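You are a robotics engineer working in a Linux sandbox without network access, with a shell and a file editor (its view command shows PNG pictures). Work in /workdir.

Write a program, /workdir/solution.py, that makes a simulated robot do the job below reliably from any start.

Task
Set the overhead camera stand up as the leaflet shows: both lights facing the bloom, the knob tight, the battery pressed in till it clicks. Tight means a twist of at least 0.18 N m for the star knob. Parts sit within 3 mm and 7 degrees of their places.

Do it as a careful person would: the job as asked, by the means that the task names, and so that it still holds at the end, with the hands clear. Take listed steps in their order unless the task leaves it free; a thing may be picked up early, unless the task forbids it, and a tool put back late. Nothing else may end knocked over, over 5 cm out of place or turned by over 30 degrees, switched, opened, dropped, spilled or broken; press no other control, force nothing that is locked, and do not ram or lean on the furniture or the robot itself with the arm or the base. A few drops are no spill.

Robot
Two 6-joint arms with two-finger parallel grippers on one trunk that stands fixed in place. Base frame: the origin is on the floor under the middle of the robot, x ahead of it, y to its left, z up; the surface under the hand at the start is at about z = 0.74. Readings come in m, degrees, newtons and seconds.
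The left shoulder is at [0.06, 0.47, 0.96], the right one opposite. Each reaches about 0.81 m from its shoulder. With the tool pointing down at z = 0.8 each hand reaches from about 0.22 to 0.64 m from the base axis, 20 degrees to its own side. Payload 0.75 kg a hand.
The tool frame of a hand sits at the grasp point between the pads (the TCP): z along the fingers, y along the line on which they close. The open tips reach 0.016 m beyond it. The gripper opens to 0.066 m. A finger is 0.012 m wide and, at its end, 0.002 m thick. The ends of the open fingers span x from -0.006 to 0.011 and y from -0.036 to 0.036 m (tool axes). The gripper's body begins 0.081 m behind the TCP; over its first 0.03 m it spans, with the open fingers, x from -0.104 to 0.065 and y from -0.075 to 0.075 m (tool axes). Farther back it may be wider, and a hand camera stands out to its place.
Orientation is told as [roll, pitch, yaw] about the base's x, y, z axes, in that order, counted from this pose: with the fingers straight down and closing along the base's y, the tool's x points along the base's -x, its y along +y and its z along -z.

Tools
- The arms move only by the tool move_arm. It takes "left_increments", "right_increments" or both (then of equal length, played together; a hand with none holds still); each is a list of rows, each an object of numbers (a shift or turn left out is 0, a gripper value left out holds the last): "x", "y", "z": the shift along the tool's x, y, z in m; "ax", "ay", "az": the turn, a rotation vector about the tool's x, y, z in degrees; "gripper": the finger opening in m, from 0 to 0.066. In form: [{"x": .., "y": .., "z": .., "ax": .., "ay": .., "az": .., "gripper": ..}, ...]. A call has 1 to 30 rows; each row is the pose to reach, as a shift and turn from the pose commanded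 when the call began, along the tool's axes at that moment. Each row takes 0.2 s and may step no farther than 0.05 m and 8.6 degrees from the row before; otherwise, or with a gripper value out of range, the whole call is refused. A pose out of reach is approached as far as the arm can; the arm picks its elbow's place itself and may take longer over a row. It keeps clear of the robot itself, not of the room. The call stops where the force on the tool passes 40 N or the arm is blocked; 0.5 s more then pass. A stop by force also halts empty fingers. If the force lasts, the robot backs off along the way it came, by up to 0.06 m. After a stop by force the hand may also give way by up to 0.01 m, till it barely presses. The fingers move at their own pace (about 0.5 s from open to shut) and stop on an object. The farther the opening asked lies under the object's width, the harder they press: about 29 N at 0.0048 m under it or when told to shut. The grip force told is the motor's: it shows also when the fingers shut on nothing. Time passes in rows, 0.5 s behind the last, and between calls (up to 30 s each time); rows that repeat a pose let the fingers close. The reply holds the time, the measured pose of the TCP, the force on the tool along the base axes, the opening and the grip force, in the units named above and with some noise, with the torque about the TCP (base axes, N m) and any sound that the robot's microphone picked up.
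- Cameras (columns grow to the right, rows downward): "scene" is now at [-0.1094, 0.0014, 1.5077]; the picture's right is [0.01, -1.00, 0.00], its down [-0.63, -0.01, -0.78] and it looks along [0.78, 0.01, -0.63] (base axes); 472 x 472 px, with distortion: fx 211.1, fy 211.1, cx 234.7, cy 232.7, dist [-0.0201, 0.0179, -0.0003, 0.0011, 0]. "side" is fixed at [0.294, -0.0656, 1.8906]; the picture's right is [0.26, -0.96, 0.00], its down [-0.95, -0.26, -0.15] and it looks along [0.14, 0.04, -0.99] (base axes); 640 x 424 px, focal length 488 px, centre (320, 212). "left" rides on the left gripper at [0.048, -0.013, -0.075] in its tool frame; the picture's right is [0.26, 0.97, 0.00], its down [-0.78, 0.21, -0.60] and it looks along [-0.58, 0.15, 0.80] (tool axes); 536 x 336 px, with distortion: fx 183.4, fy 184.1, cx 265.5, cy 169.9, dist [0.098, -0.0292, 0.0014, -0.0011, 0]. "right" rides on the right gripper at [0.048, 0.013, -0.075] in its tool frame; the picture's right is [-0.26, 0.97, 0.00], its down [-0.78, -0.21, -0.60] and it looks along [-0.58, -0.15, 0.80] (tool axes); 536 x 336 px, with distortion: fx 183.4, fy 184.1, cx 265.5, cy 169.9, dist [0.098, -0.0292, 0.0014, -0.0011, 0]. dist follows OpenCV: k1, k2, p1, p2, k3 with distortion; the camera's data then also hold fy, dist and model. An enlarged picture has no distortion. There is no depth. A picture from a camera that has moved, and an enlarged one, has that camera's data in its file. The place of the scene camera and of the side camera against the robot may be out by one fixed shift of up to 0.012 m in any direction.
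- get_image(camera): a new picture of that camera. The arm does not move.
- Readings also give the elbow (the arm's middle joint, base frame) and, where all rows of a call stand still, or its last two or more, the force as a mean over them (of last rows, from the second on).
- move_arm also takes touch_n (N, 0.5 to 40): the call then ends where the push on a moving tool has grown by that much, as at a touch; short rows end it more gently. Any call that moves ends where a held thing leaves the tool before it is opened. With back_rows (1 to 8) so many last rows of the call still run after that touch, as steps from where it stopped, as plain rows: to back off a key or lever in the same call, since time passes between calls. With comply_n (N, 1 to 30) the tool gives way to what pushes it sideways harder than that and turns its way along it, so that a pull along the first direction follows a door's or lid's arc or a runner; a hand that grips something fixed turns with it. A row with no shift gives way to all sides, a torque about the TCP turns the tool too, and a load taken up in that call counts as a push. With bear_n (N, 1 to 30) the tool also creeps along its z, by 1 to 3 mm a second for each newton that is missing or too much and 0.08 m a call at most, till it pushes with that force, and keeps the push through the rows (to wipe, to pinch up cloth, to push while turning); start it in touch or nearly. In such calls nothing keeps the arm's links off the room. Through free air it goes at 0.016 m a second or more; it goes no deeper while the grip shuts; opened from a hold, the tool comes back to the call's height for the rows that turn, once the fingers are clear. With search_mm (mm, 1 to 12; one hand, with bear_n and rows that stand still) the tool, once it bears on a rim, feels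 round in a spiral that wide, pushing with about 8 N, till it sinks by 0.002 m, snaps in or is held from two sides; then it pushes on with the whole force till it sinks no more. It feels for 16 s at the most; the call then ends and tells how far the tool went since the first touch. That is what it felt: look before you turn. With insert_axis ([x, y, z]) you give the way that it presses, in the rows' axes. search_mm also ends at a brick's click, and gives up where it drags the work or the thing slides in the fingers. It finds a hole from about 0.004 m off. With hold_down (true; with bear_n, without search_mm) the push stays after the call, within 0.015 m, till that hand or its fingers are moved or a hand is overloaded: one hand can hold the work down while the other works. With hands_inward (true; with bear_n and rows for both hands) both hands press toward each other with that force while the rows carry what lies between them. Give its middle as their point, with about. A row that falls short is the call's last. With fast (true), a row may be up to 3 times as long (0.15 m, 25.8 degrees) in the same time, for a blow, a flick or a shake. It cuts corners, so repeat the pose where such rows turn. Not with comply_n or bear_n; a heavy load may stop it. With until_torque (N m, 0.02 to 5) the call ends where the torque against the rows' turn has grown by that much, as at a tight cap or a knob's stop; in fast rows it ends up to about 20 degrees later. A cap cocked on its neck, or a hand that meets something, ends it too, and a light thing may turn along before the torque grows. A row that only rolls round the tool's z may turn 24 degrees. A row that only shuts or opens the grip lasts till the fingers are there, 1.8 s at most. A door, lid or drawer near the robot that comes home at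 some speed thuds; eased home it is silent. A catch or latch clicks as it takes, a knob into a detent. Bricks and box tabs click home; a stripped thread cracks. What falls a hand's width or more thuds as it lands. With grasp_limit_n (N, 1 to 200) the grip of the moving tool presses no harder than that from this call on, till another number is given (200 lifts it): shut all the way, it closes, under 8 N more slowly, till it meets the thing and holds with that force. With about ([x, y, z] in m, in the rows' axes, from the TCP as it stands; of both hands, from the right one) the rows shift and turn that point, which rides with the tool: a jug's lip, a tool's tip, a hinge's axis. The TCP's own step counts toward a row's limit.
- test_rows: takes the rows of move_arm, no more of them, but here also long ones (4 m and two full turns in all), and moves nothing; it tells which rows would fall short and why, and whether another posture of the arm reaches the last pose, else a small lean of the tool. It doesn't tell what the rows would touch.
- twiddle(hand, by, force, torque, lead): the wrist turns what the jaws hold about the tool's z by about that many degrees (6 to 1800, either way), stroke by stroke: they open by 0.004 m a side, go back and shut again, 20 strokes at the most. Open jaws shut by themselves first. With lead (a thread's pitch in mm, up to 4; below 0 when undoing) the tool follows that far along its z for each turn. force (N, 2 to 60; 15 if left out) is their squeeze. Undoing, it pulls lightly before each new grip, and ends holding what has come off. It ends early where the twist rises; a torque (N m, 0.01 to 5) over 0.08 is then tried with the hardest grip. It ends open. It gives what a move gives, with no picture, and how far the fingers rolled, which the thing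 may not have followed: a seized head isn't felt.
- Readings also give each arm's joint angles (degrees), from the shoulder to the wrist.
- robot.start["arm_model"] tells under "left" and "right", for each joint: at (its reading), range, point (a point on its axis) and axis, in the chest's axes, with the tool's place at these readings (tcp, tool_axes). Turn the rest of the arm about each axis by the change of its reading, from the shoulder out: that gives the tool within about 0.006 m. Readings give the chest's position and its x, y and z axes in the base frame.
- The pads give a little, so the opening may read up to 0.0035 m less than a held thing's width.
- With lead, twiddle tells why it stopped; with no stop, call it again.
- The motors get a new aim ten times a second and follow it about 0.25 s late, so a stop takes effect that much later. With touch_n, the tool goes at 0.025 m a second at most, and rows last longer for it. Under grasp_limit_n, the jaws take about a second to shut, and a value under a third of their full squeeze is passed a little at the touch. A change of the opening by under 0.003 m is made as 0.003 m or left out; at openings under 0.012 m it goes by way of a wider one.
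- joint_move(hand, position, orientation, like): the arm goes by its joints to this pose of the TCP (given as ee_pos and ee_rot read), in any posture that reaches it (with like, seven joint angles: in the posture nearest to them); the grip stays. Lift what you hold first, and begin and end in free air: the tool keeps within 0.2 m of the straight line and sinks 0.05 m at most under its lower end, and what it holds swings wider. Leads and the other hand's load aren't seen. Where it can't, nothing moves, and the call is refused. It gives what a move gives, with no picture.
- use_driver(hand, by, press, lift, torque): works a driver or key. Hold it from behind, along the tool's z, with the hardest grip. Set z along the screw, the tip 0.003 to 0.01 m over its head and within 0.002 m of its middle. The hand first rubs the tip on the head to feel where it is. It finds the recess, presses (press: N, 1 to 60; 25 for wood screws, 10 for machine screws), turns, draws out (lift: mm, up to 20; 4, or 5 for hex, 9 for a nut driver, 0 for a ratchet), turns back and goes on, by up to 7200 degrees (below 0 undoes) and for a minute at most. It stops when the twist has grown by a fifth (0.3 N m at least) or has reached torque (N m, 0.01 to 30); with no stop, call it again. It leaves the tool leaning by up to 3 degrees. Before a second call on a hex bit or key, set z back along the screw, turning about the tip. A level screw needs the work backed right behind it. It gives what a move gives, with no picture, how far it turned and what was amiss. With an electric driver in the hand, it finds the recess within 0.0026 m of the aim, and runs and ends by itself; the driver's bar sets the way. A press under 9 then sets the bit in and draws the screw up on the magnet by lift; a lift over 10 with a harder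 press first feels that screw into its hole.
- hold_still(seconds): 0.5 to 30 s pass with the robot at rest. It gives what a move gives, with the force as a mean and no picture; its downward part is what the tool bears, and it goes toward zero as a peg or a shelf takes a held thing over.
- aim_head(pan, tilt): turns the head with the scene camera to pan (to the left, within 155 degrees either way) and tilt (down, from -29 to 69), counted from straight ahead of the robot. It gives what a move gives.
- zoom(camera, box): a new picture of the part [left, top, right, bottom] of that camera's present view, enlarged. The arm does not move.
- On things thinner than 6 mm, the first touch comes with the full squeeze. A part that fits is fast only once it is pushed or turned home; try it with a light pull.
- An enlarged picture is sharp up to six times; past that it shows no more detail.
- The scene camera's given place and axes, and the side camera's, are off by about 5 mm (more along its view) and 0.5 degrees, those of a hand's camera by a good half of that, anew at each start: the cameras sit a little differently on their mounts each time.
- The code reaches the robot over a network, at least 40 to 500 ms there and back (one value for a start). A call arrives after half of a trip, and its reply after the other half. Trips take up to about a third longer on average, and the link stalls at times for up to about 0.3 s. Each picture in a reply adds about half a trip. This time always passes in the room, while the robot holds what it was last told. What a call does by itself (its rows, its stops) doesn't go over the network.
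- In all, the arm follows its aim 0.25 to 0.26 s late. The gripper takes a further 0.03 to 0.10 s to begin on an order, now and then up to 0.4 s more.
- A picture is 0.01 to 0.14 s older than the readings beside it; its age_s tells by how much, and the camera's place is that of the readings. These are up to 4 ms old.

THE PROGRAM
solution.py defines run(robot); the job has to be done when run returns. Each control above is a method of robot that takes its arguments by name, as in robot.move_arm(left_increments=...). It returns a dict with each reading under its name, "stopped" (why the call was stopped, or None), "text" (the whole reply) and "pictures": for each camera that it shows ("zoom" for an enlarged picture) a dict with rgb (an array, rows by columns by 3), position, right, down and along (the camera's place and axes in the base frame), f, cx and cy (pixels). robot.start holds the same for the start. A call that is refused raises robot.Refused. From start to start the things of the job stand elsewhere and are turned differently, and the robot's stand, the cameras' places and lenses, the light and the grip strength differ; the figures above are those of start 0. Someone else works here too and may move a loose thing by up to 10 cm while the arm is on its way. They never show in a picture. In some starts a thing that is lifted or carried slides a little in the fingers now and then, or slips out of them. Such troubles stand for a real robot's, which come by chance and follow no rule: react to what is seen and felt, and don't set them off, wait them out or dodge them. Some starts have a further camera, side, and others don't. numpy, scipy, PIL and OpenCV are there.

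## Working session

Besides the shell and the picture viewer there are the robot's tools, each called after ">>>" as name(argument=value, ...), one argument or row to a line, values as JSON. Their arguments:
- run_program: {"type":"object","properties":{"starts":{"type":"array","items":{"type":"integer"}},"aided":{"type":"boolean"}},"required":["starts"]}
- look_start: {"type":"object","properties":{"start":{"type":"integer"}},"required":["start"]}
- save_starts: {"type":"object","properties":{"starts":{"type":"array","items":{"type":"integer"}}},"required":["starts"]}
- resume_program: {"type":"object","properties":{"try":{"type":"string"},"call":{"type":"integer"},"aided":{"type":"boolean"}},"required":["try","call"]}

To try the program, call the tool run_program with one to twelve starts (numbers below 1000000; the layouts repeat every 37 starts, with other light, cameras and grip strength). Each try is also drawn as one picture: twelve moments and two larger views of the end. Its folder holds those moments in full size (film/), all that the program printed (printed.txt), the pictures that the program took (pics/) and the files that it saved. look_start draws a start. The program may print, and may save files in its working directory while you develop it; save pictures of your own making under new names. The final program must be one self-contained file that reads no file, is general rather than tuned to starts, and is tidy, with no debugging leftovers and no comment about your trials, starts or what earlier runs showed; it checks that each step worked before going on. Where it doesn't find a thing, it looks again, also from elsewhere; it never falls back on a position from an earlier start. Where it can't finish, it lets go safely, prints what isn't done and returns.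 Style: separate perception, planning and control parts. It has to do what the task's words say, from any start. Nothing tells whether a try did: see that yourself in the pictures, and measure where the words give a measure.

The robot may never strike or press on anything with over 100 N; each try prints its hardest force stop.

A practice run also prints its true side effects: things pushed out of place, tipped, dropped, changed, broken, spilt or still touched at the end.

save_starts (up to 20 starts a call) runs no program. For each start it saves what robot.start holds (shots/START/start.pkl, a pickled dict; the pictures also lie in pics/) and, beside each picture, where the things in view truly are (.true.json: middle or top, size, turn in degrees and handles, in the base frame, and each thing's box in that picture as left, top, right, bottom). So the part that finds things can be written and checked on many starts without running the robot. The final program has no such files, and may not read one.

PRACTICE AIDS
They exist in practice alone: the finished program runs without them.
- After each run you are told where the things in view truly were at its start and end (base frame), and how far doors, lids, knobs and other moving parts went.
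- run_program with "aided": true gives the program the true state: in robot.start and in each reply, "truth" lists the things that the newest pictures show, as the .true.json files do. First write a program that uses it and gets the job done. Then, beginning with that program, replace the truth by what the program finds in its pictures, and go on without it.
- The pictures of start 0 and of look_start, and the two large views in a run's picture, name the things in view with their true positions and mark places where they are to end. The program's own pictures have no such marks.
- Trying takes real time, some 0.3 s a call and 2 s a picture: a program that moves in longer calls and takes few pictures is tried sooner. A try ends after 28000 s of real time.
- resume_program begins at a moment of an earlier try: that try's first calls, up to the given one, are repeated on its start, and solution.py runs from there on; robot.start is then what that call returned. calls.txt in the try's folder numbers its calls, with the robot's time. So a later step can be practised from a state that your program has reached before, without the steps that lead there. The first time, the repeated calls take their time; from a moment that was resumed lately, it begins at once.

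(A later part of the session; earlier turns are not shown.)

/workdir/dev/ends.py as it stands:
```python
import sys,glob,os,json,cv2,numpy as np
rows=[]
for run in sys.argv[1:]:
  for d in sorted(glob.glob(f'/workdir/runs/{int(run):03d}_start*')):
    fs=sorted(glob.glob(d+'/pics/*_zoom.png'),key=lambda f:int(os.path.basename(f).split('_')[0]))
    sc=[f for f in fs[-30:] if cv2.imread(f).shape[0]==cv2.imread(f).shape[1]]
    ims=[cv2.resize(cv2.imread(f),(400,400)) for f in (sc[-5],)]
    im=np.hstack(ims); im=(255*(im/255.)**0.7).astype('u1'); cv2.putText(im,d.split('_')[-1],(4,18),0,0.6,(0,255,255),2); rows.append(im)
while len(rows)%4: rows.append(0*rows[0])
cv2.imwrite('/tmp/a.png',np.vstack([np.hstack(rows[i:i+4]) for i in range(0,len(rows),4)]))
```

View /tmp/a.png

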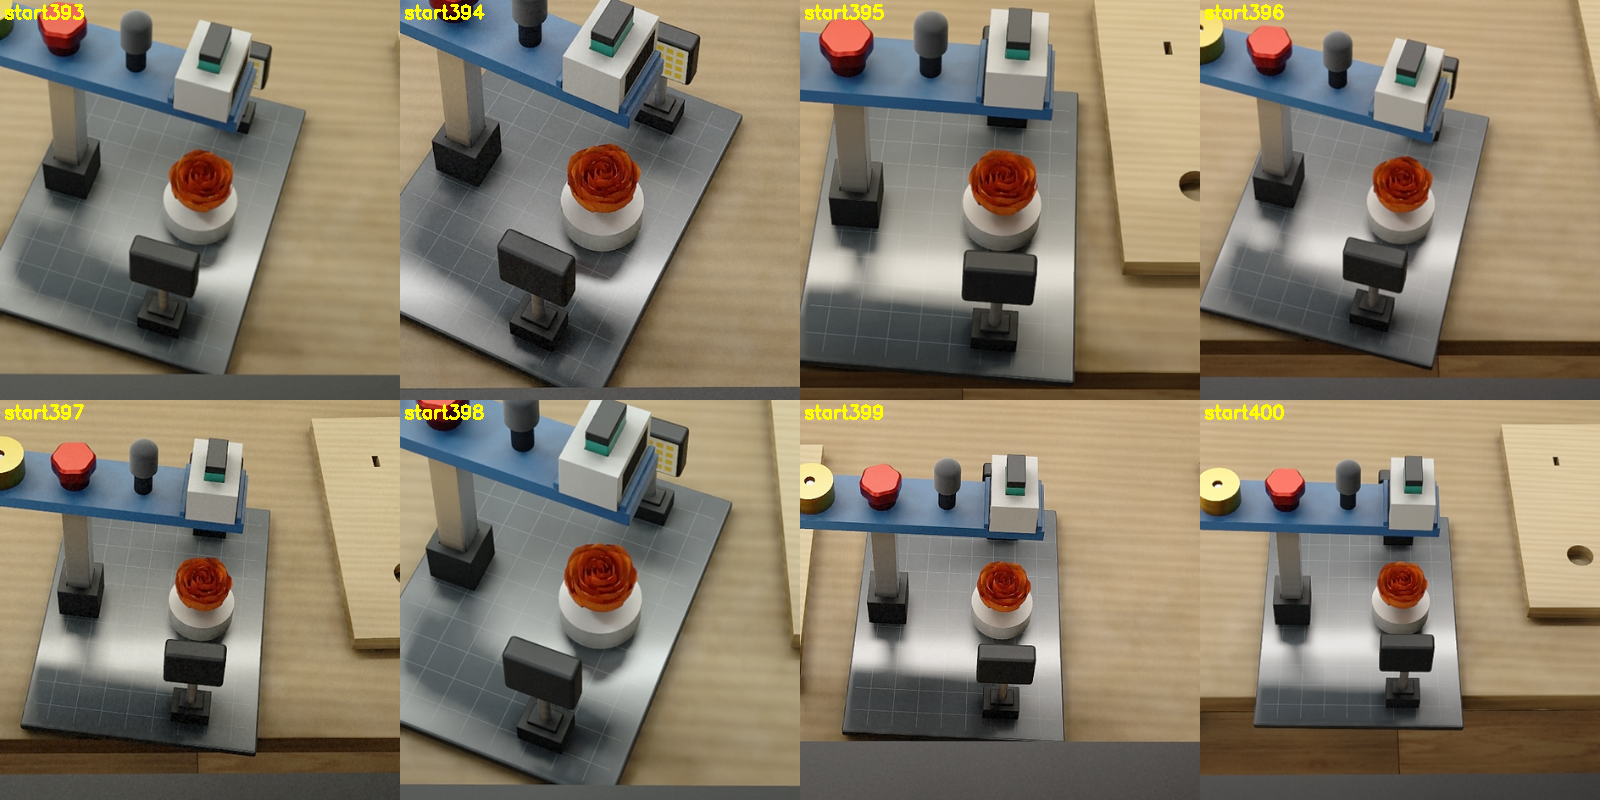

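```bash
cd /workdir && python3 - <<'E'
import re
s=open('/tmp/fin/u.py').read()
a=s.index('D={'); b=s.index("N='base")
D='''D={
393:"360 -9 762 -18;347 -46 760 177;347 -46 781 -1;437 -77 799 162;257 -17 799 -18;380 52 837 -108;370 26 914 -19;397 105 923 -116;344 -48 920 -19;362 2 930 48;379 51 925 -130;344 -48 942 162",
394:"360 12 762 -26;342 -23 760 148;342 -23 781 -27;427 -66 799 154;257 19 799 -27;388 70 837 -117;375 44 914 -28;414 118 923 116;340 -25 919 153;364 22 930 -162;388 68 926 42;340 -26 942 154",
395:"369 -10 762 -5;366 -50 760 -33;366 -50 781 80;460 -59 799 175;271 -42 799 -5;375 54 837 -5;372 26 914 -5;380 109 922 63;366 -52 920 175;370 1 931 0;375 53 925 5;366 -52 943 175",
396:"369 -4 762 -15;359 -43 760 -128;359 -43 781 -166;449 -68 799 165;267 -19 799 -16;386 58 837 -17;377 32 914 -18;403 111 922 -71;353 -42 920 -18;369 8 931 64;385 58 925 -128;353 -42 943 162",
397:"369 -11 762 -8;363 -50 760 -44;363 -50 781 102;457 -64 799 172;269 -38 799 -7;377 53 837 -98;373 25 914 -8;385 108 922 -60;362 -52 920 -8;369 0 931 168;377 52 925 62;362 -52 943 172",
398:"354 27 762 -22;339 -9 760 172;338 -9 781 -45;426 -46 799 158;250 26 799 -21;377 87 837 -112;367 61 914 -22;399 138 923 -134;338 -11 920 -23;357 38 930 90;377 86 925 -12;338 -11 942 157",
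399:"343 -23 762 -3;341 -62 760 -161;341 -62 781 24;436 -68 799 177;246 -58 799 -2;346 42 837 -93;345 14 914 -3;349 97 922 -115;340 -63 920 -3;343 -11 931 73;346 41 925 -103;340 -63 943 177",
400:"390 -11 761 -1;389 -51 759 -102;389 -50 780 -47;483 -53 799 179;293 -48 797 -1;390 54 836 -91;388 26 913 -2;391 110 921 22;384 -52 919 -2;387 1 930 63;389 53 924 59;384 -52 942 -1",
}
'''
open('/tmp/fin/u6.py','w').write(s[:a]+D+s[b:])
E
python3 /tmp/fin/u6.py; cat runs/084_start396/printed.txt; grep -n "left the tool" runs/084_start396/calls.txt | head
```

```text
393 | on its carrier: boom 1.5 | from base: battery 4.3 | yaw: boom 1.0 | lights [np.float64(0.0), np.float64(0.0)] | battery 22.0 | base z 762.0
394 | on its carrier: camera 2.5 | from base: battery 3.8 | yaw: boom 2.0 | lights [np.float64(0.0), np.float64(-1.0)] | battery 23.0 | base z 762.0
395 | on its carrier: camera 1.5 | from base: camera 2.4 | yaw: lightF 0.0 | lights [np.float64(0.0), np.float64(0.0)] | battery 23.0 | base z 762.0
396 | on its carrier: boom 2.0 | from base: camera 5.8 | yaw: boom 3.0 | lights [np.float64(0.0), np.float64(-1.0)] | battery 23.0 | base z 762.0
397 | on its carrier: column 1.1 | from base: mic 2.6 | yaw: lightN 1.0 | lights [np.float64(0.0), np.float64(1.0)] | battery 23.0 | base z 762.0
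398 | on its carrier: column 1.4 | from base: battery 2.4 | yaw: lightN 1.0 | lights [np.float64(0.0), np.float64(1.0)] | battery 22.0 | base z 762.0
399 | on its carrier: camera 1.4 | from base: camera 1.4 | yaw: lightN 1.0 | lights [np.float64(0.0), np.float64(1.0)] | battery 23.0 | base z 762.0
400 | on its carrier: lightN 2.1 | from base: camera 5.5 | yaw: boom 1.0 | lights [np.float64(0.0), np.float64(0.0)] | battery 23.0 | base z 761.0
Setback: the right arm finds no free way.
Setback: the left arm stopped in row 10 (left hand): the held thing left the tool; the commanded pose is now the measured one.
The stand is set up.
```

>>> run_program(
  starts=[401,402,403,404,405,406,407,408],
)

```text
start 401: the program ran to its end; ended at 1542 s after 832 calls; force stops 0; side effects: none; picture: runs/085_start401/film.png
truly, at the start (base frame, m): camera stand base middle [0.518, -0.011, 0.762], turned 33.0 degrees; turntable plinth middle [0.352, 0.226, 0.768], turned -89.0 degrees; sample bloom middle [0.35, 0.311, 0.769], turned -89.0 degrees; mini panel light middle [0.347, -0.339, 0.781], turned 136.0 degrees; mini panel light middle [0.405, -0.269, 0.774], turned 32.0 degrees; square column middle [0.531, 0.263, 0.845], turned -89.0 degrees; boom arm middle [0.425, 0.387, 0.772], turned -93.0 degrees; counterweight middle [0.427, 0.227, 0.768], turned -89.0 degrees; cube camera middle [0.499, -0.465, 0.764], turned -70.0 degrees; microphone middle [0.35, -0.482, 0.751], turned -97.0 degrees; star knob middle [0.41, 0.304, 0.771], turned 10.0 degrees; camera battery middle [0.381, -0.283, 0.765], turned 132.0 degrees; camera gear board middle [0.462, -0.319, 0.753], turned -87.0 degrees; stand parts board middle [0.45, 0.302, 0.764],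 turned -89.0 degrees
truly, at the end (base frame, m): camera stand base middle [0.361, -0.016, 0.762], turned -11.0 degrees; turntable plinth middle [0.353, -0.055, 0.76], turned -35.0 degrees; sample bloom middle [0.353, -0.055, 0.781], turned 0.0 degrees; mini panel light middle [0.446, -0.074, 0.799], turned 169.0 degrees; mini panel light middle [0.26, -0.036, 0.799], turned -12.0 degrees; square column middle [0.374, 0.047, 0.837], turned -101.0 degrees; boom arm middle [0.368, 0.019, 0.914], turned -12.0 degrees; counterweight middle [0.384, 0.1, 0.923], turned -115.0 degrees; cube camera middle [0.352, -0.056, 0.919], turned -12.0 degrees; microphone middle [0.362, -0.006, 0.93], turned 38.0 degrees; star knob middle [0.373, 0.046, 0.925], turned 57.0 degrees; camera battery middle [0.352, -0.057, 0.942], turned 169.0 degrees
Setback: the base is not where it was.
The stand is set up.

start 402: the program ran to its end; ended at 1557 s after 847 calls; force stops 0; side effects: none; picture: runs/085_start402/film.png
truly, at the start (base frame, m): camera stand base middle [0.524, 0.017, 0.762], turned 16.0 degrees; turntable plinth middle [0.343, 0.318, 0.768], turned -94.0 degrees; sample bloom middle [0.35, 0.403, 0.769], turned -94.0 degrees; mini panel light middle [0.525, -0.19, 0.791], turned -90.0 degrees; mini panel light middle [0.466, -0.407, 0.755], turned 90.0 degrees; square column middle [0.526, 0.339, 0.845], turned -94.0 degrees; boom arm middle [0.452, 0.465, 0.772], turned -94.0 degrees; counterweight middle [0.613, 0.379, 0.757], turned 85.0 degrees; cube camera middle [0.319, -0.402, 0.763], turned -11.0 degrees; microphone middle [0.393, -0.393, 0.75], turned 62.0 degrees; star knob middle [0.429, 0.392, 0.771], turned -94.0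 degrees; camera battery middle [0.342, -0.232, 0.765], turned -137.0 degrees; camera gear board middle [0.455, -0.25, 0.753], turned -90.0 degrees; stand parts board middle [0.449, 0.385, 0.764], turned -94.0 degrees
truly, at the end (base frame, m): camera stand base middle [0.371, -0.002, 0.762], turned -9.0 degrees; turntable plinth middle [0.365, -0.041, 0.76], turned 10.0 degrees; sample bloom middle [0.365, -0.041, 0.781], turned -23.0 degrees; mini panel light middle [0.459, -0.056, 0.799], turned 171.0 degrees; mini panel light middle [0.271, -0.027, 0.799], turned -9.0 degrees; square column middle [0.381, 0.062, 0.837], turned 171.0 degrees; boom arm middle [0.376, 0.034, 0.914], turned -9.0 degrees; counterweight middle [0.39, 0.116, 0.923], turned -15.0 degrees; cube camera middle [0.363, -0.043, 0.92], turned 169.0 degrees; microphone middle [0.372, 0.009, 0.93], turned 88.0 degrees; star knob middle [0.38, 0.061, 0.925], turned -58.0 degrees; camera battery middle [0.363, -0.043, 0.942], turned 169.0 degrees
Setback: the left arm stopped in row 6 (left hand): the held thing left the tool; the commanded pose is now the measured one.
The stand is set up.

start 403: the program ran to its end; ended at 1656 s after 889 calls; force stops 0; side effects: none; picture: runs/085_start403/film.png
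truly, at the start (base frame, m): camera stand base middle [0.556, 0.058, 0.762], turned 48.0 degrees; turntable plinth middle [0.405, 0.315, 0.768], turned -90.0 degrees; sample bloom middle [0.405, 0.4, 0.769], turned -90.0 degrees; mini panel light middle [0.618, -0.186, 0.791], turned -92.0 degrees; mini panel light middle [0.35, -0.368, 0.748], turned -103.0 degrees; square column middle [0.585, 0.35, 0.845], turned -90.0 degrees; boom arm middle [0.502, 0.47, 0.772], turned -90.0 degrees; counterweight middle [0.483, 0.36, 0.768], turned 38.0 degrees; cube camera middle [0.617, -0.385, 0.764], turned 92.0 degrees; microphone middle [0.544, -0.373, 0.75], turned 75.0 degrees; star knob middle [0.456, 0.532, 0.753], turned -7.0 degrees; camera battery middle [0.452, -0.269, 0.765], turned -89.0 degrees; camera gear board middle [0.545, -0.243, 0.753], turned -92.0 degrees
truly, at the end (base frame, m): camera stand base middle [0.397, 0.005, 0.761], turned 2.0 degrees; turntable plinth middle [0.398, -0.035, 0.759], turned -59.0 degrees; sample bloom middle [0.397, -0.035, 0.78], turned -58.0 degrees; mini panel light middle [0.493, -0.032, 0.799], turned -179.0 degrees; mini panel light middle [0.303, -0.038, 0.797], turned 1.0 degrees; square column middle [0.395, 0.07, 0.836], turned -88.0 degrees; boom arm middle [0.394, 0.042, 0.913], turned 1.0 degrees; counterweight middle [0.392, 0.125, 0.921], turned 24.0 degrees; cube camera middle [0.396, -0.037, 0.919], turned -179.0 degrees; microphone middle [0.395, 0.016, 0.93], turned 76.0 degrees; star knob middle [0.394, 0.069, 0.924], turned -48.0 degrees; camera battery middle [0.396, -0.037, 0.942], turned -178.0 degrees
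The stand is set up.

start 404: the program ran to its end; ended at 1454 s after 805 calls; force stops 0; side effects: none; picture: runs/085_start404/film.png
truly, at the start (base frame, m): camera stand base middle [0.508, -0.004, 0.762], turned -18.0 degrees; turntable plinth middle [0.356, 0.218, 0.768], turned -82.0 degrees; sample bloom middle [0.345, 0.302, 0.769], turned -82.0 degrees; mini panel light middle [0.555, -0.248, 0.791], turned -87.0 degrees; mini panel light middle [0.292, -0.251, 0.748], turned -82.0 degrees; square column middle [0.53, 0.277, 0.845], turned -82.0 degrees; boom arm middle [0.432, 0.385, 0.772], turned -82.0 degrees; counterweight middle [0.418, 0.444, 0.75], turned -4.0 degrees; cube camera middle [0.331, -0.507, 0.763], turned -85.0 degrees; microphone middle [0.506, -0.476, 0.75], turned 95.0 degrees; star knob middle [0.462, 0.213, 0.771], turned -132.0 degrees; camera battery middle [0.585, -0.456, 0.754], turned -169.0 degrees; camera gear board middle [0.489, -0.311, 0.753], turned -87.0 degrees; camera stand leaflet middle [0.777, -0.315, 0.873], turned -90.0 degrees; blue linen napkin middle [0.627, -0.61, 0.76], its own corners [[0.614, -0.612, 0.741], [0.555, -0.666, 0.741], [0.644, -0.642, 0.787], [0.743, -0.587, 0.741]], 16% lying open; stand parts board middle [0.446, 0.306, 0.764], turned -82.0 degrees
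truly, at the end (base frame, m): camera stand base middle [0.368, -0.009, 0.762], turned -9.0 degrees; turntable plinth middle [0.362, -0.048, 0.76], turned -154.0 degrees; sample bloom middle [0.362, -0.048, 0.781], turned 20.0 degrees; mini panel light middle [0.455, -0.064, 0.799], turned 171.0 degrees; mini panel light middle [0.268, -0.033, 0.799], turned -9.0 degrees; square column middle [0.379, 0.054, 0.837], turned -10.0 degrees; boom arm middle [0.374, 0.027, 0.914], turned -10.0 degrees; counterweight middle [0.388, 0.11, 0.922], turned 10.0 degrees; cube camera middle [0.361, -0.049, 0.92], turned -10.0 degrees; microphone middle [0.37, 0.003, 0.931], turned 84.0 degrees; star knob middle [0.379, 0.054, 0.925], turned -59.0 degrees; camera battery middle [0.361, -0.049, 0.943], turned 170.0 degrees
The stand is set up.

start 405: the program ran to its end; ended at 1789 s after 936 calls; force stops 0; side effects: none; picture: runs/085_start405/film.png
truly, at the start (base frame, m): camera stand base middle [0.473, -0.077, 0.762], turned -132.0 degrees; turntable plinth middle [0.325, 0.193, 0.768], turned 61.0 degrees; sample bloom middle [0.351, 0.27, 0.769], turned -87.0 degrees; mini panel light middle [0.548, -0.329, 0.791], turned -95.0 degrees; mini panel light middle [0.659, -0.503, 0.748], turned -49.0 degrees; square column middle [0.533, 0.229, 0.845], turned -87.0 degrees; boom arm middle [0.427, 0.4, 0.769], turned 133.0 degrees; counterweight middle [0.47, 0.165, 0.768], turned 10.0 degrees; cube camera middle [0.474, -0.555, 0.763], turned 12.0 degrees; microphone middle [0.311, -0.537, 0.75], turned -50.0 degrees; star knob middle [0.643, 0.335, 0.755], turned -132.0 degrees; camera battery middle [0.477, -0.292, 0.765], turned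 86.0 degrees; camera gear board middle [0.474, -0.383, 0.753], turned -95.0 degrees; camera stand leaflet middle [0.771, -0.328, 0.873], turned -85.0 degrees; stand parts board middle [0.452, 0.265, 0.764], turned -87.0 degrees; blue linen napkin middle [0.627, -0.66, 0.76], its own corners [[0.614, -0.662, 0.741], [0.555, -0.716, 0.741], [0.644, -0.692, 0.787], [0.743, -0.637, 0.741]], 16% lying open
truly, at the end (base frame, m): camera stand base middle [0.361, -0.03, 0.762], turned 3.0 degrees; turntable plinth middle [0.363, -0.07, 0.76], turned 102.0 degrees; sample bloom middle [0.362, -0.07, 0.781], turned -21.0 degrees; mini panel light middle [0.458, -0.065, 0.799], turned -177.0 degrees; mini panel light middle [0.268, -0.075, 0.799], turned 4.0 degrees; square column middle [0.357, 0.035, 0.837], turned 3.0 degrees; boom arm middle [0.359, 0.007, 0.914], turned 3.0 degrees; counterweight middle [0.355, 0.091, 0.922], turned -15.0 degrees; cube camera middle [0.361, -0.071, 0.92], turned 2.0 degrees; microphone middle [0.359, -0.018, 0.931], turned 108.0 degrees; star knob middle [0.357, 0.034, 0.925], turned -169.0 degrees; camera battery middle [0.361, -0.071, 0.943], turned -177.0 degrees
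Setback: the plinth did not come along.
Setback: the boom is not where it was.
The stand is set up.

start 406: the program ran to its end; ended at 1728 s after 821 calls; force stops 0; side effects: none; picture: runs/085_start406/film.png
truly, at the start (base frame, m): camera stand base middle [0.476, -0.013, 0.762], turned -116.0 degrees; turntable plinth middle [0.315, 0.281, 0.768], turned 32.0 degrees; sample bloom middle [0.35, 0.353, 0.769], turned -96.0 degrees; mini panel light middle [0.571, -0.273, 0.791], turned -79.0 degrees; mini panel light middle [0.496, -0.506, 0.754], turned -55.0 degrees; square column middle [0.524, 0.286, 0.845], turned -96.0 degrees; boom arm middle [0.454, 0.413, 0.772], turned -96.0 degrees; counterweight middle [0.445, 0.273, 0.768], turned -142.0 degrees; cube camera middle [0.354, -0.309, 0.764], turned -125.0 degrees; microphone middle [0.386, -0.459, 0.75], turned 20.0 degrees; star knob middle [0.429, 0.34, 0.771], turned -96.0 degrees; camera battery middle [0.606, -0.4, 0.765], turned -30.0 degrees; camera gear board middle [0.514, -0.346, 0.753], turned -79.0 degrees; stand parts board middle [0.449, 0.334, 0.764], turned -96.0 degrees
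truly, at the end (base frame, m): camera stand base middle [0.368, -0.009, 0.762], turned -8.0 degrees; turntable plinth middle [0.362, -0.048, 0.76], turned 150.0 degrees; sample bloom middle [0.362, -0.048, 0.781], turned -26.0 degrees; mini panel light middle [0.456, -0.062, 0.799], turned 172.0 degrees; mini panel light middle [0.269, -0.035, 0.799], turned -8.0 degrees; square column middle [0.378, 0.055, 0.837], turned -98.0 degrees; boom arm middle [0.373, 0.027, 0.914], turned -9.0 degrees; counterweight middle [0.386, 0.11, 0.922], turned -166.0 degrees; cube camera middle [0.361, -0.05, 0.92], turned -9.0 degrees; microphone middle [0.369, 0.003, 0.931], turned 61.0 degrees; star knob middle [0.377, 0.054, 0.925], turned -57.0 degrees; camera battery middle [0.361, -0.05, 0.943], turned 172.0 degrees
The stand is set up.

start 407: the program ran to its end; ended at 1815 s after 892 calls; force stops 0; side effects: none; picture: runs/085_start407/film.png
truly, at the start (base frame, m): camera stand base middle [0.498, 0.038, 0.762], turned 106.0 degrees; turntable plinth middle [0.392, 0.296, 0.768], turned -98.0 degrees; sample bloom middle [0.404, 0.381, 0.769], turned -98.0 degrees; mini panel light middle [0.574, -0.222, 0.791], turned -87.0 degrees; mini panel light middle [0.549, -0.379, 0.766], turned 138.0 degrees; square column middle [0.575, 0.307, 0.845], turned -98.0 degrees; boom arm middle [0.45, 0.462, 0.772], turned 97.0 degrees; counterweight middle [0.476, 0.26, 0.768], turned 136.0 degrees; cube camera middle [0.456, -0.436, 0.763], turned 34.0 degrees; microphone middle [0.368, -0.435, 0.75], turned 82.0 degrees; star knob middle [0.482, 0.365, 0.771], turned -98.0 degrees; camera battery middle [0.508, -0.209, 0.765], turned -107.0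 degrees; camera gear board middle [0.507, -0.285, 0.753], turned -87.0 degrees; stand parts board middle [0.501, 0.357, 0.764], turned -98.0 degrees
truly, at the end (base frame, m): camera stand base middle [0.388, -0.014, 0.761], turned 2.0 degrees; turntable plinth middle [0.389, -0.054, 0.759], turned -64.0 degrees; sample bloom middle [0.389, -0.055, 0.78], turned -52.0 degrees; mini panel light middle [0.484, -0.05, 0.799], turned -178.0 degrees; mini panel light middle [0.294, -0.058, 0.797], turned 2.0 degrees; square column middle [0.385, 0.05, 0.836], turned -88.0 degrees; boom arm middle [0.385, 0.022, 0.913], turned 2.0 degrees; counterweight middle [0.382, 0.106, 0.921], turned 102.0 degrees; cube camera middle [0.388, -0.055, 0.919], turned 2.0 degrees; microphone middle [0.385, -0.003, 0.929], turned -166.0 degrees; star knob middle [0.384, 0.049, 0.924], turned -47.0 degrees; camera battery middle [0.388, -0.055, 0.941], turned -178.0 degrees
The stand is set up.

start 408: the program ran to its end; ended at 1750 s after 962 calls; force stops 0; side effects: none; picture: runs/085_start408/film.png
truly, at the start (base frame, m): camera stand base middle [0.565, 0.109, 0.762], turned -138.0 degrees; turntable plinth middle [0.401, 0.351, 0.768], turned -84.0 degrees; sample bloom middle [0.392, 0.436, 0.769], turned -84.0 degrees; mini panel light middle [0.372, -0.155, 0.755], turned -176.0 degrees; mini panel light middle [0.499, -0.403, 0.748], turned 50.0 degrees; square column middle [0.576, 0.404, 0.845], turned -84.0 degrees; boom arm middle [0.436, 0.584, 0.768], turned 159.0 degrees; counterweight middle [0.535, 0.339, 0.768], turned -89.0 degrees; cube camera middle [0.481, -0.146, 0.767], turned -85.0 degrees; microphone middle [0.393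, -0.386, 0.75], turned -74.0 degrees; star knob middle [0.499, 0.403, 0.771], turned -121.0 degrees; camera battery middle [0.355, -0.421, 0.747], turned 7.0 degrees; stand parts board middle [0.493, 0.436, 0.764], turned -84.0 degrees; camera gear board middle [0.549, -0.197, 0.753], turned -86.0 degrees
truly, at the end (base frame, m): camera stand base middle [0.393, 0.007, 0.761], turned -4.0 degrees; turntable plinth middle [0.39, -0.033, 0.759], turned 168.0 degrees; sample bloom middle [0.39, -0.033, 0.78], turned -28.0 degrees; mini panel light middle [0.295, -0.027, 0.797], turned -4.0 degrees; mini panel light middle [0.485, -0.04, 0.799], turned 176.0 degrees; square column middle [0.396, 0.071, 0.836], turned -93.0 degrees; boom arm middle [0.393, 0.044, 0.913], turned -4.0 degrees; counterweight middle [0.398, 0.127, 0.921], turned -119.0 degrees; cube camera middle [0.389, -0.034, 0.919], turned -3.0 degrees; microphone middle [0.391, 0.019, 0.93], turned 162.0 degrees; star knob middle [0.395, 0.071, 0.924], turned -53.0 degrees; camera battery middle [0.389, -0.034, 0.942], turned 176.0 degrees
Setback: the microphone is not where it was.
The stand is set up.
```

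```bash
cd /workdir && python3 - <<'E'
s=open('/tmp/fin/u6.py').read()
b=s.index("}\nN='base")
D='''401:"361 -16 762 -11;353 -55 760 -35;353 -55 781 0;446 -74 799 169;260 -36 799 -12;374 47 837 -101;368 19 914 -12;384 100 923 -115;352 -56 919 -12;362 -6 930 38;373 46 925 57;352 -57 942 169",
402:"371 -2 762 -9;365 -41 760 10;365 -41 781 -23;459 -56 799 171;271 -27 799 -9;381 62 837 171;376 34 914 -9;390 116 923 -15;363 -43 920 169;372 9 930 88;380 61 925 -58;363 -43 942 169",
403:"397 5 761 2;398 -35 759 -59;397 -35 780 -58;493 -32 799 -179;303 -38 797 1;395 70 836 -88;394 42 913 1;392 125 921 24;396 -37 919 -179;395 16 930 76;394 69 924 -48;396 -37 942 -178",
404:"368 -9 762 -9;362 -48 760 -154;362 -48 781 20;455 -64 799 171;268 -33 799 -9;379 54 837 -10;374 27 914 -10;388 110 922 10;361 -49 920 -10;370 3 931 84;379 54 925 -59;361 -49 943 170",
405:"361 -30 762 3;363 -70 760 102;362 -70 781 -21;458 -65 799 -177;268 -75 799 4;357 35 837 3;359 7 914 3;355 91 922 -15;361 -71 920 2;359 -18 931 108;357 34 925 -169;361 -71 943 -177",
406:"368 -9 762 -8;362 -48 760 150;362 -48 781 -26;456 -62 799 172;269 -35 799 -8;378 55 837 -98;373 27 914 -9;386 110 922 -166;361 -50 920 -9;369 3 931 61;377 54 925 -57;361 -50 943 172",
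407:"388 -14 761 2;389 -54 759 -64;389 -55 780 -52;484 -50 799 -178;294 -58 797 2;385 50 836 -88;385 22 913 2;382 106 921 102;388 -55 919 2;385 -3 929 -166;384 49 924 -47;388 -55 941 -178",
408:"393 7 761 -4;390 -33 759 168;390 -33 780 -28;485 -40 799 176;295 -27 797 -4;396 71 836 -93;393 44 913 -4;398 127 921 -119;389 -34 919 -3;391 19 930 162;395 71 924 -53;389 -34 942 176",
'''
open('/tmp/fin/u6.py','w').write(s[:b]+D+s[b:])
E
python3 /tmp/fin/u6.py; python3 dev/ends.py 85; ls runs/085_start402; head -5 runs/085_start402/calls.txt
```

```text
393 | on its carrier: boom 1.5 | from base: battery 4.3 | yaw: boom 1.0 | lights [np.float64(0.0), np.float64(0.0)] | battery 22.0 | base z 762.0
394 | on its carrier: camera 2.5 | from base: battery 3.8 | yaw: boom 2.0 | lights [np.float64(0.0), np.float64(-1.0)] | battery 23.0 | base z 762.0
395 | on its carrier: camera 1.5 | from base: camera 2.4 | yaw: lightF 0.0 | lights [np.float64(0.0), np.float64(0.0)] | battery 23.0 | base z 762.0
396 | on its carrier: boom 2.0 | from base: camera 5.8 | yaw: boom 3.0 | lights [np.float64(0.0), np.float64(-1.0)] | battery 23.0 | base z 762.0
397 | on its carrier: column 1.1 | from base: mic 2.6 | yaw: lightN 1.0 | lights [np.float64(0.0), np.float64(1.0)] | battery 23.0 | base z 762.0
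398 | on its carrier: column 1.4 | from base: battery 2.4 | yaw: lightN 1.0 | lights [np.float64(0.0), np.float64(1.0)] | battery 22.0 | base z 762.0
399 | on its carrier: camera 1.4 | from base: camera 1.4 | yaw: lightN 1.0 | lights [np.float64(0.0), np.float64(1.0)] | battery 23.0 | base z 762.0
400 | on its carrier: lightN 2.1 | from base: camera 5.5 | yaw: boom 1.0 | lights [np.float64(0.0), np.float64(0.0)] | battery 23.0 | base z 761.0
401 | on its carrier: camera 2.2 | from base: mic 3.3 | yaw: lightN 1.0 | lights [np.float64(0.0), np.float64(-1.0)] | battery 23.0 | base z 762.0
402 | on its carrier: weight 1.4 | from base: battery 3.0 | yaw: camera 2.0 | lights [np.float64(0.0), np.float64(0.0)] | battery 22.0 | base z 762.0
403 | on its carrier: boom 2.0 | from base: camera 3.3 | yaw: lightF 1.0 | lights [np.float64(-1.0), np.float64(-1.0)] | battery 23.0 | base z 761.0
404 | on its carrier: column 1.5 | from base: column 1.5 | yaw: column 1.0 | lights [np.float64(0.0), np.float64(0.0)] | battery 23.0 | base z 762.0
405 | on its carrier: camera 2.4 | from base: camera 2.5 | yaw: lightN 1.0 | lights [np.float64(0.0), np.float64(1.0)] | battery 23.0 | base z 762.0
406 | on its carrier: knob 1.4 | from base: camera 2.2 | yaw: boom 1.0 | lights [np.float64(0.0), np.float64(0.0)] | battery 23.0 | base z 762.0
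407 | on its carrier: knob 1.4 | from base: mic 3.4 | yaw: lightF 0.0 | lights [np.float64(0.0), np.float64(0.0)] | battery 22.0 | base z 761.0
408 | on its carrier: camera 1.9 | from base: weight 3.5 | yaw: column 1.0 | lights [np.float64(0.0), np.float64(0.0)] | battery 23.0 | base z 761.0
calls.txt
film
film.png
pics
printed.txt
solution.py
1 0.8 s joint_move
2 1.7 s joint_move
3 5.6 s move_arm
4 9.6 s move_arm
5 10.8 s aim_head
```

View /tmp/a.png

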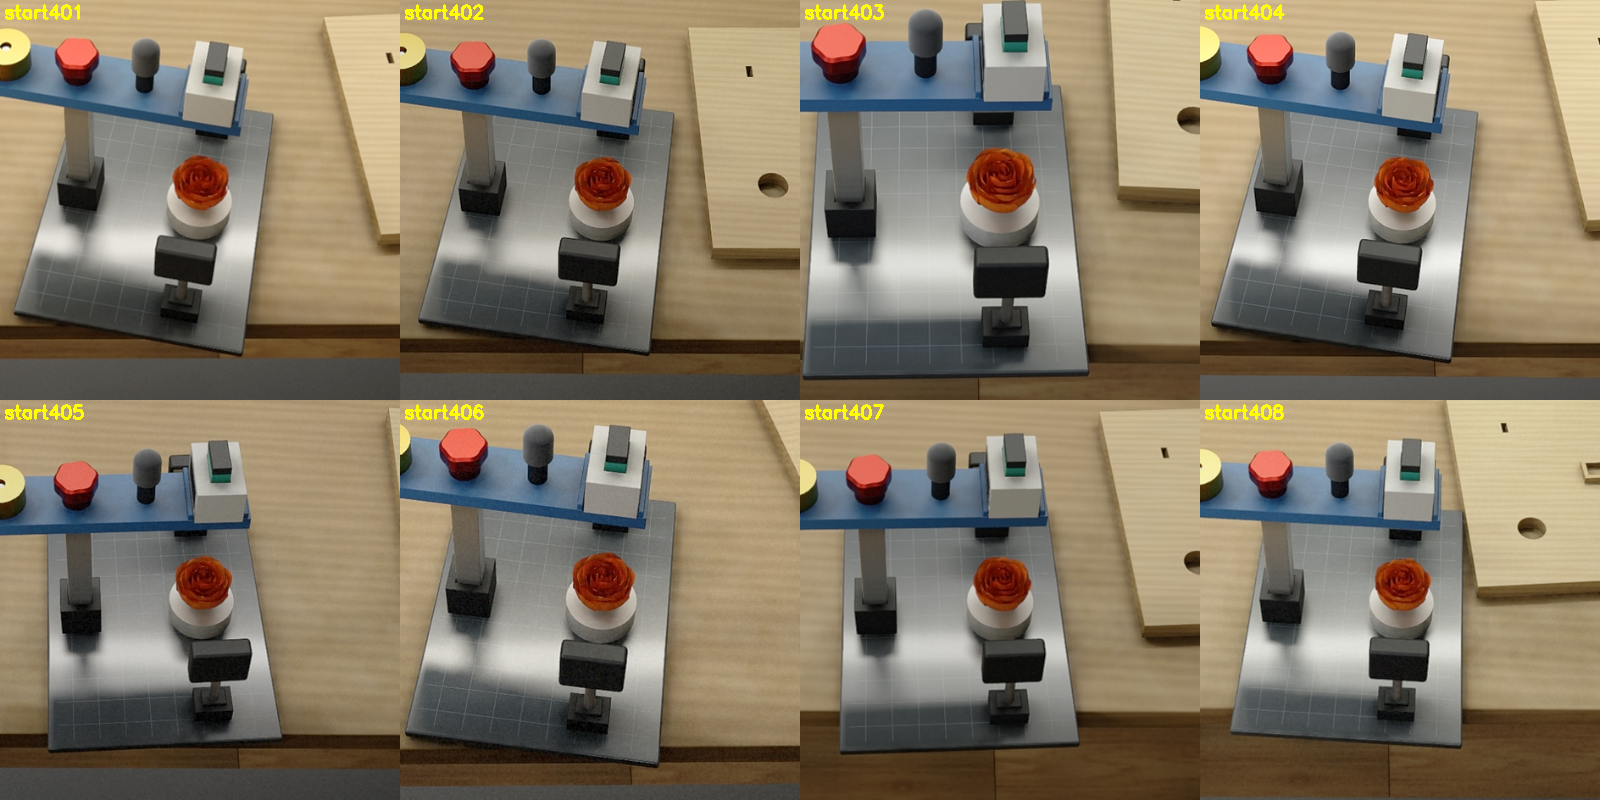

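```bash
cd /workdir && cat dev/zz.py; ls runs/085_start402/film runs/084_start396/film; for r in 084_start396 085_start402; do echo $r; grep -vE "^[0-9]+ [0-9.]+ s [a-z_]+$" runs/$r/calls.txt | head; ls runs/$r/pics | wc -l; done; cmp solution.py runs/085_start408/solution.py && echo same
```

```text
import cv2,numpy as np,sys
a,b=sys.argv[1].split('/'); d=f'/workdir/runs/{int(a):03d}_start{b}/pics/'
ims=[]
for n in sys.argv[2:]:
    im=cv2.imread(f'{d}{int(n):03d}_zoom.png'); s=min(480/im.shape[1],300/im.shape[0]); im=cv2.resize(im,None,fx=s,fy=s)[:300,:480]; im=(255*(im/255.)**0.7).astype('u1')
    im=np.pad(im,((0,300-im.shape[0]),(0,480-im.shape[1]),(0,0))); cv2.putText(im,str(n),(4,18),0,0.6,(0,255,255),2); ims.append(im)
while len(ims)%3: ims.append(0*ims[0])
cv2.imwrite('/tmp/a.png',np.vstack([np.hstack(ims[i:i+3]) for i in range(0,len(ims),3)]))
runs/084_start396/film:
00_0s.png
01_57s.png
02_122s.png
03_219s.png
04_333s.png
05_482s.png
06_772s.png
07_953s.png
08_1184s.png
09_1463s.png
10_1758s.png
11_2135s.png

runs/085_start402/film:
00_0s.png
01_52s.png
02_90s.png
03_161s.png
04_248s.png
05_385s.png
06_550s.png
07_768s.png
08_955s.png
09_1135s.png
10_1327s.png
11_1557s.png
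084_start396
918
085_start402
756
same
```

View /workdir/runs/084_start396/film.png

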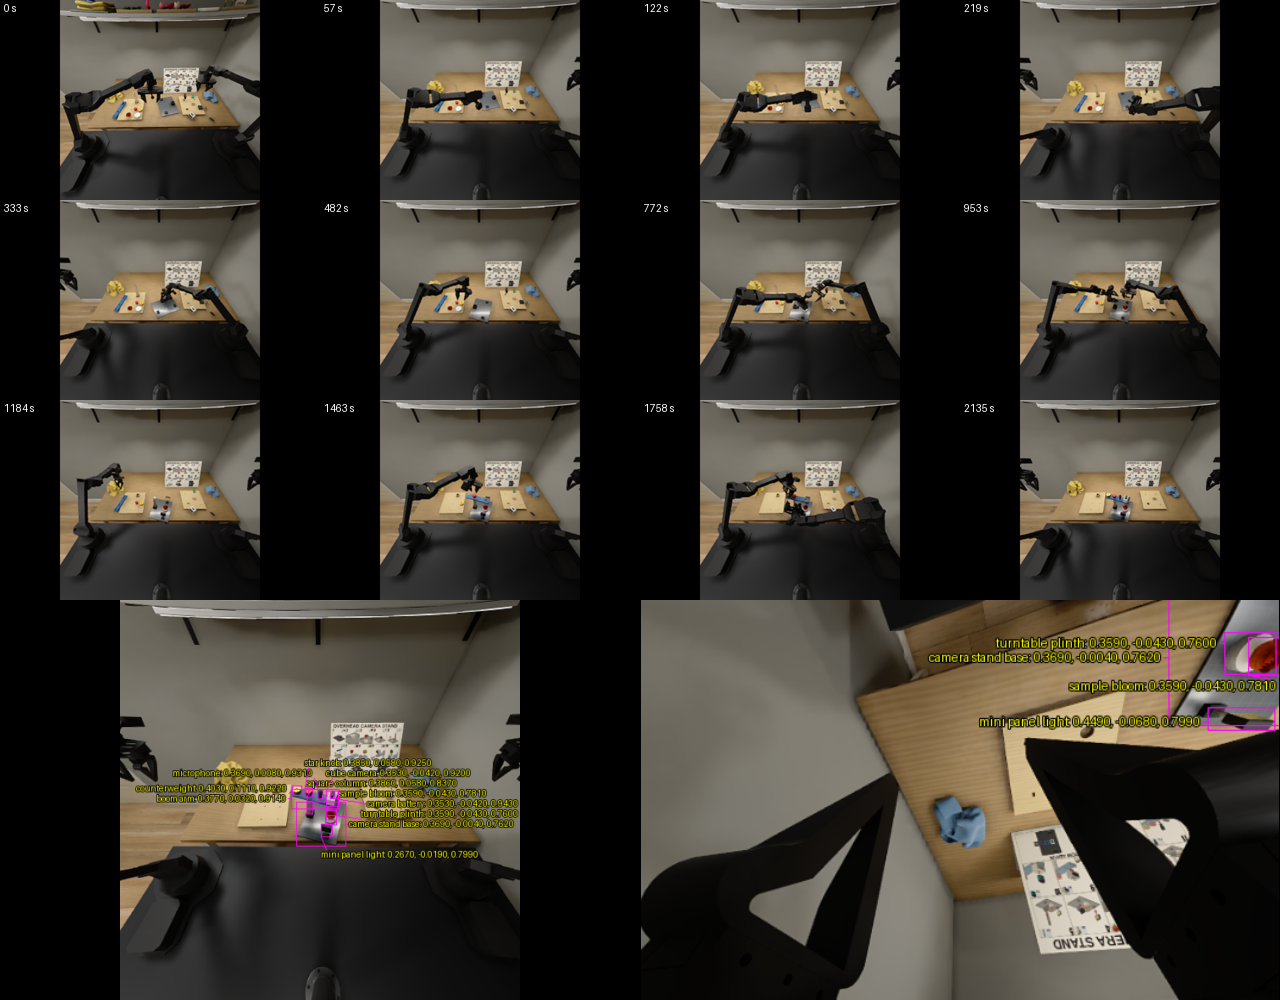

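View /workdir/runs/085_start402/film.png

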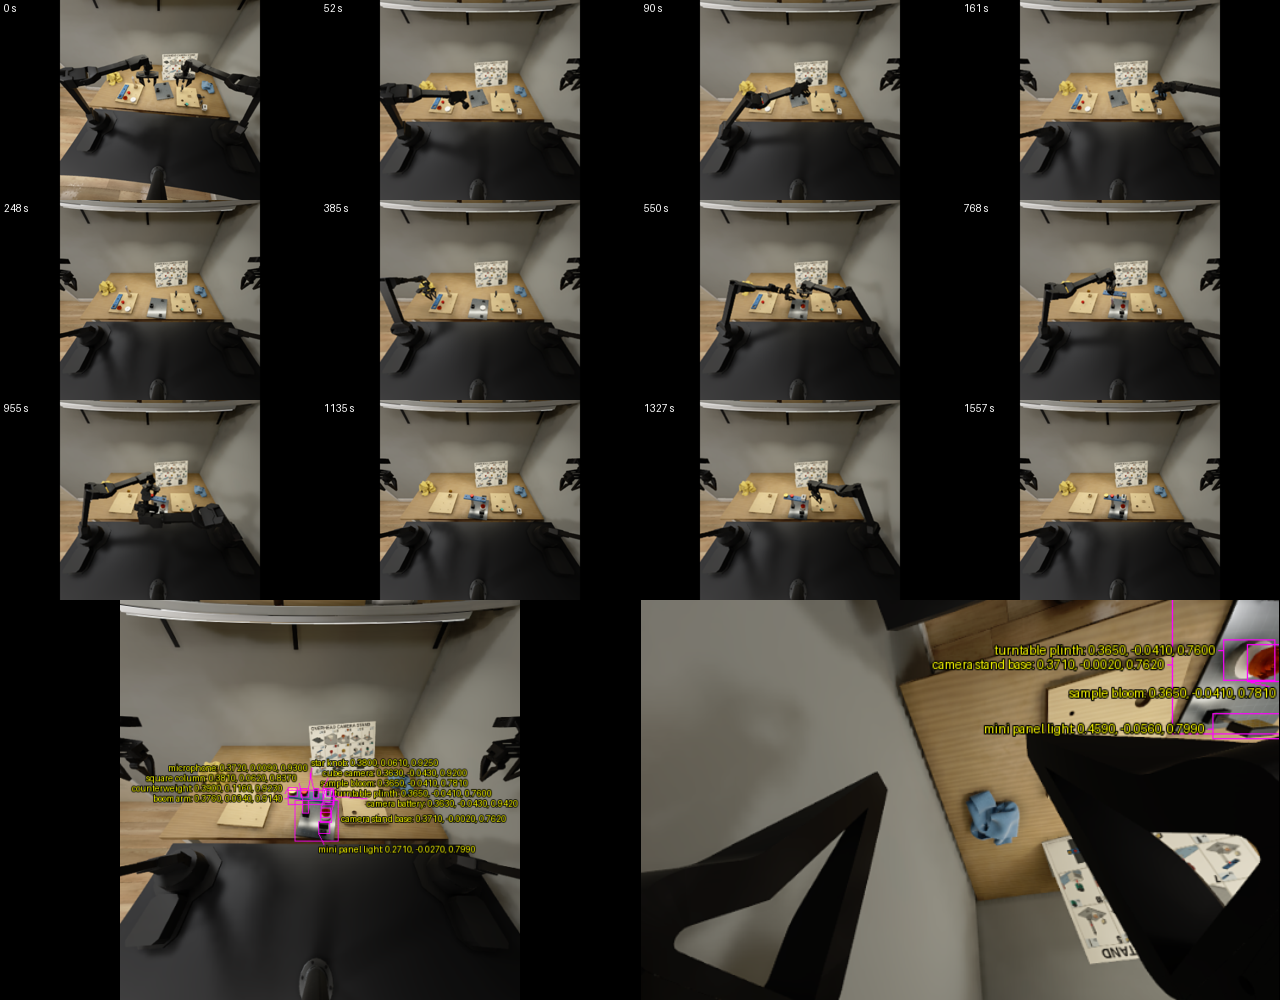

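```bash
cd /workdir && ls src; wc -l src/*; grep -n "def " src/$(ls src | tail -1); grep -n -i "right\(s\|ed\|en\)\|straighten\|lean" solution.py | head -60
```

```text
a_geometry.py
b_shapes.py
c_kit.py
d_vision.py
e_search.py
f_arm_model.py
g_planning.py
h_control.py
i_eyes.py
j_skills.py
k_job.py
   137 src/a_geometry.py
   236 src/b_shapes.py
   286 src/c_kit.py
   263 src/d_vision.py
   390 src/e_search.py
   195 src/f_arm_model.py
   482 src/g_planning.py
   243 src/h_control.py
   156 src/i_eyes.py
   385 src/j_skills.py
   228 src/k_job.py
  3001 total
12:    def __init__(self, robot):
18:    def run(self):
27:    def assemble(self):
30:    def persist(self, task, *arguments):
42:    def finish(self):
48:    def survey(self):
61:    def held(self, part):
64:    def hands_free(self):
67:    def empty_hands(self, insist):
86:    def get_ready(self):
95:    def position_base(self, slack):
113:    def review(self):
125:    def blockers(self, part, goal, keep_off):
142:    def take(self, part, goal, keep_off, waiting):
163:    def carry(self, part, goal=None, keep_off=NOWHERE, waiting=()):
172:    def set_aside(self, part, keep_off=NOWHERE, waiting=()):
177:    def spare(self, step):
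180:    def seek_in_place(self, step):
190:    def choose(self, step):
197:    def do(self, step):
226:def run(robot):
211:    def prism(self, outline, heights, colour, foot=True, lean=0):
212:        low, high = ([(x + shift, y, z) for x, y in outline] for z, shift in zip(heights, (0, lean)))
1091:        bench.leaflet = Shape(30).prism(cv2.approxPolyDP(foot, 5, True)[:, 0], heights, 'white', lean=90).finish(100)
1626:LEVEL_TURNS = np.array([rz(way) @ ry(lean) @ DOWNWARD for way in np.arange(36) * np.pi / 18 for lean in np.arange(-15, 16) * 4 * DEG])
2150:        """Shifts the tool along a straight line, leaning it as little as the joints' ranges ask."""
2151:        leans = np.vstack([0 * EZ, *(directions(20) * lean * DEG for lean in (4, 8, 14, 22))])
2152:        goals = np.array([nudged(self.pose, np.r_[shift, lean]) for lean in leans])
2356:        """Finds from a thing on the column, or from the column itself, which way that leans in its socket."""
2360:        for lean in np.array([0 * EX, EX, -EX, EY, -EY]) * 2 * DEG:
2361:            start = frame(rot(axes @ lean), socket) @ moved(thing.pose, -socket)
2703:        """The push on the battery leans the column over in its socket, and tightening the knob twists it. A light, slanting press
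```

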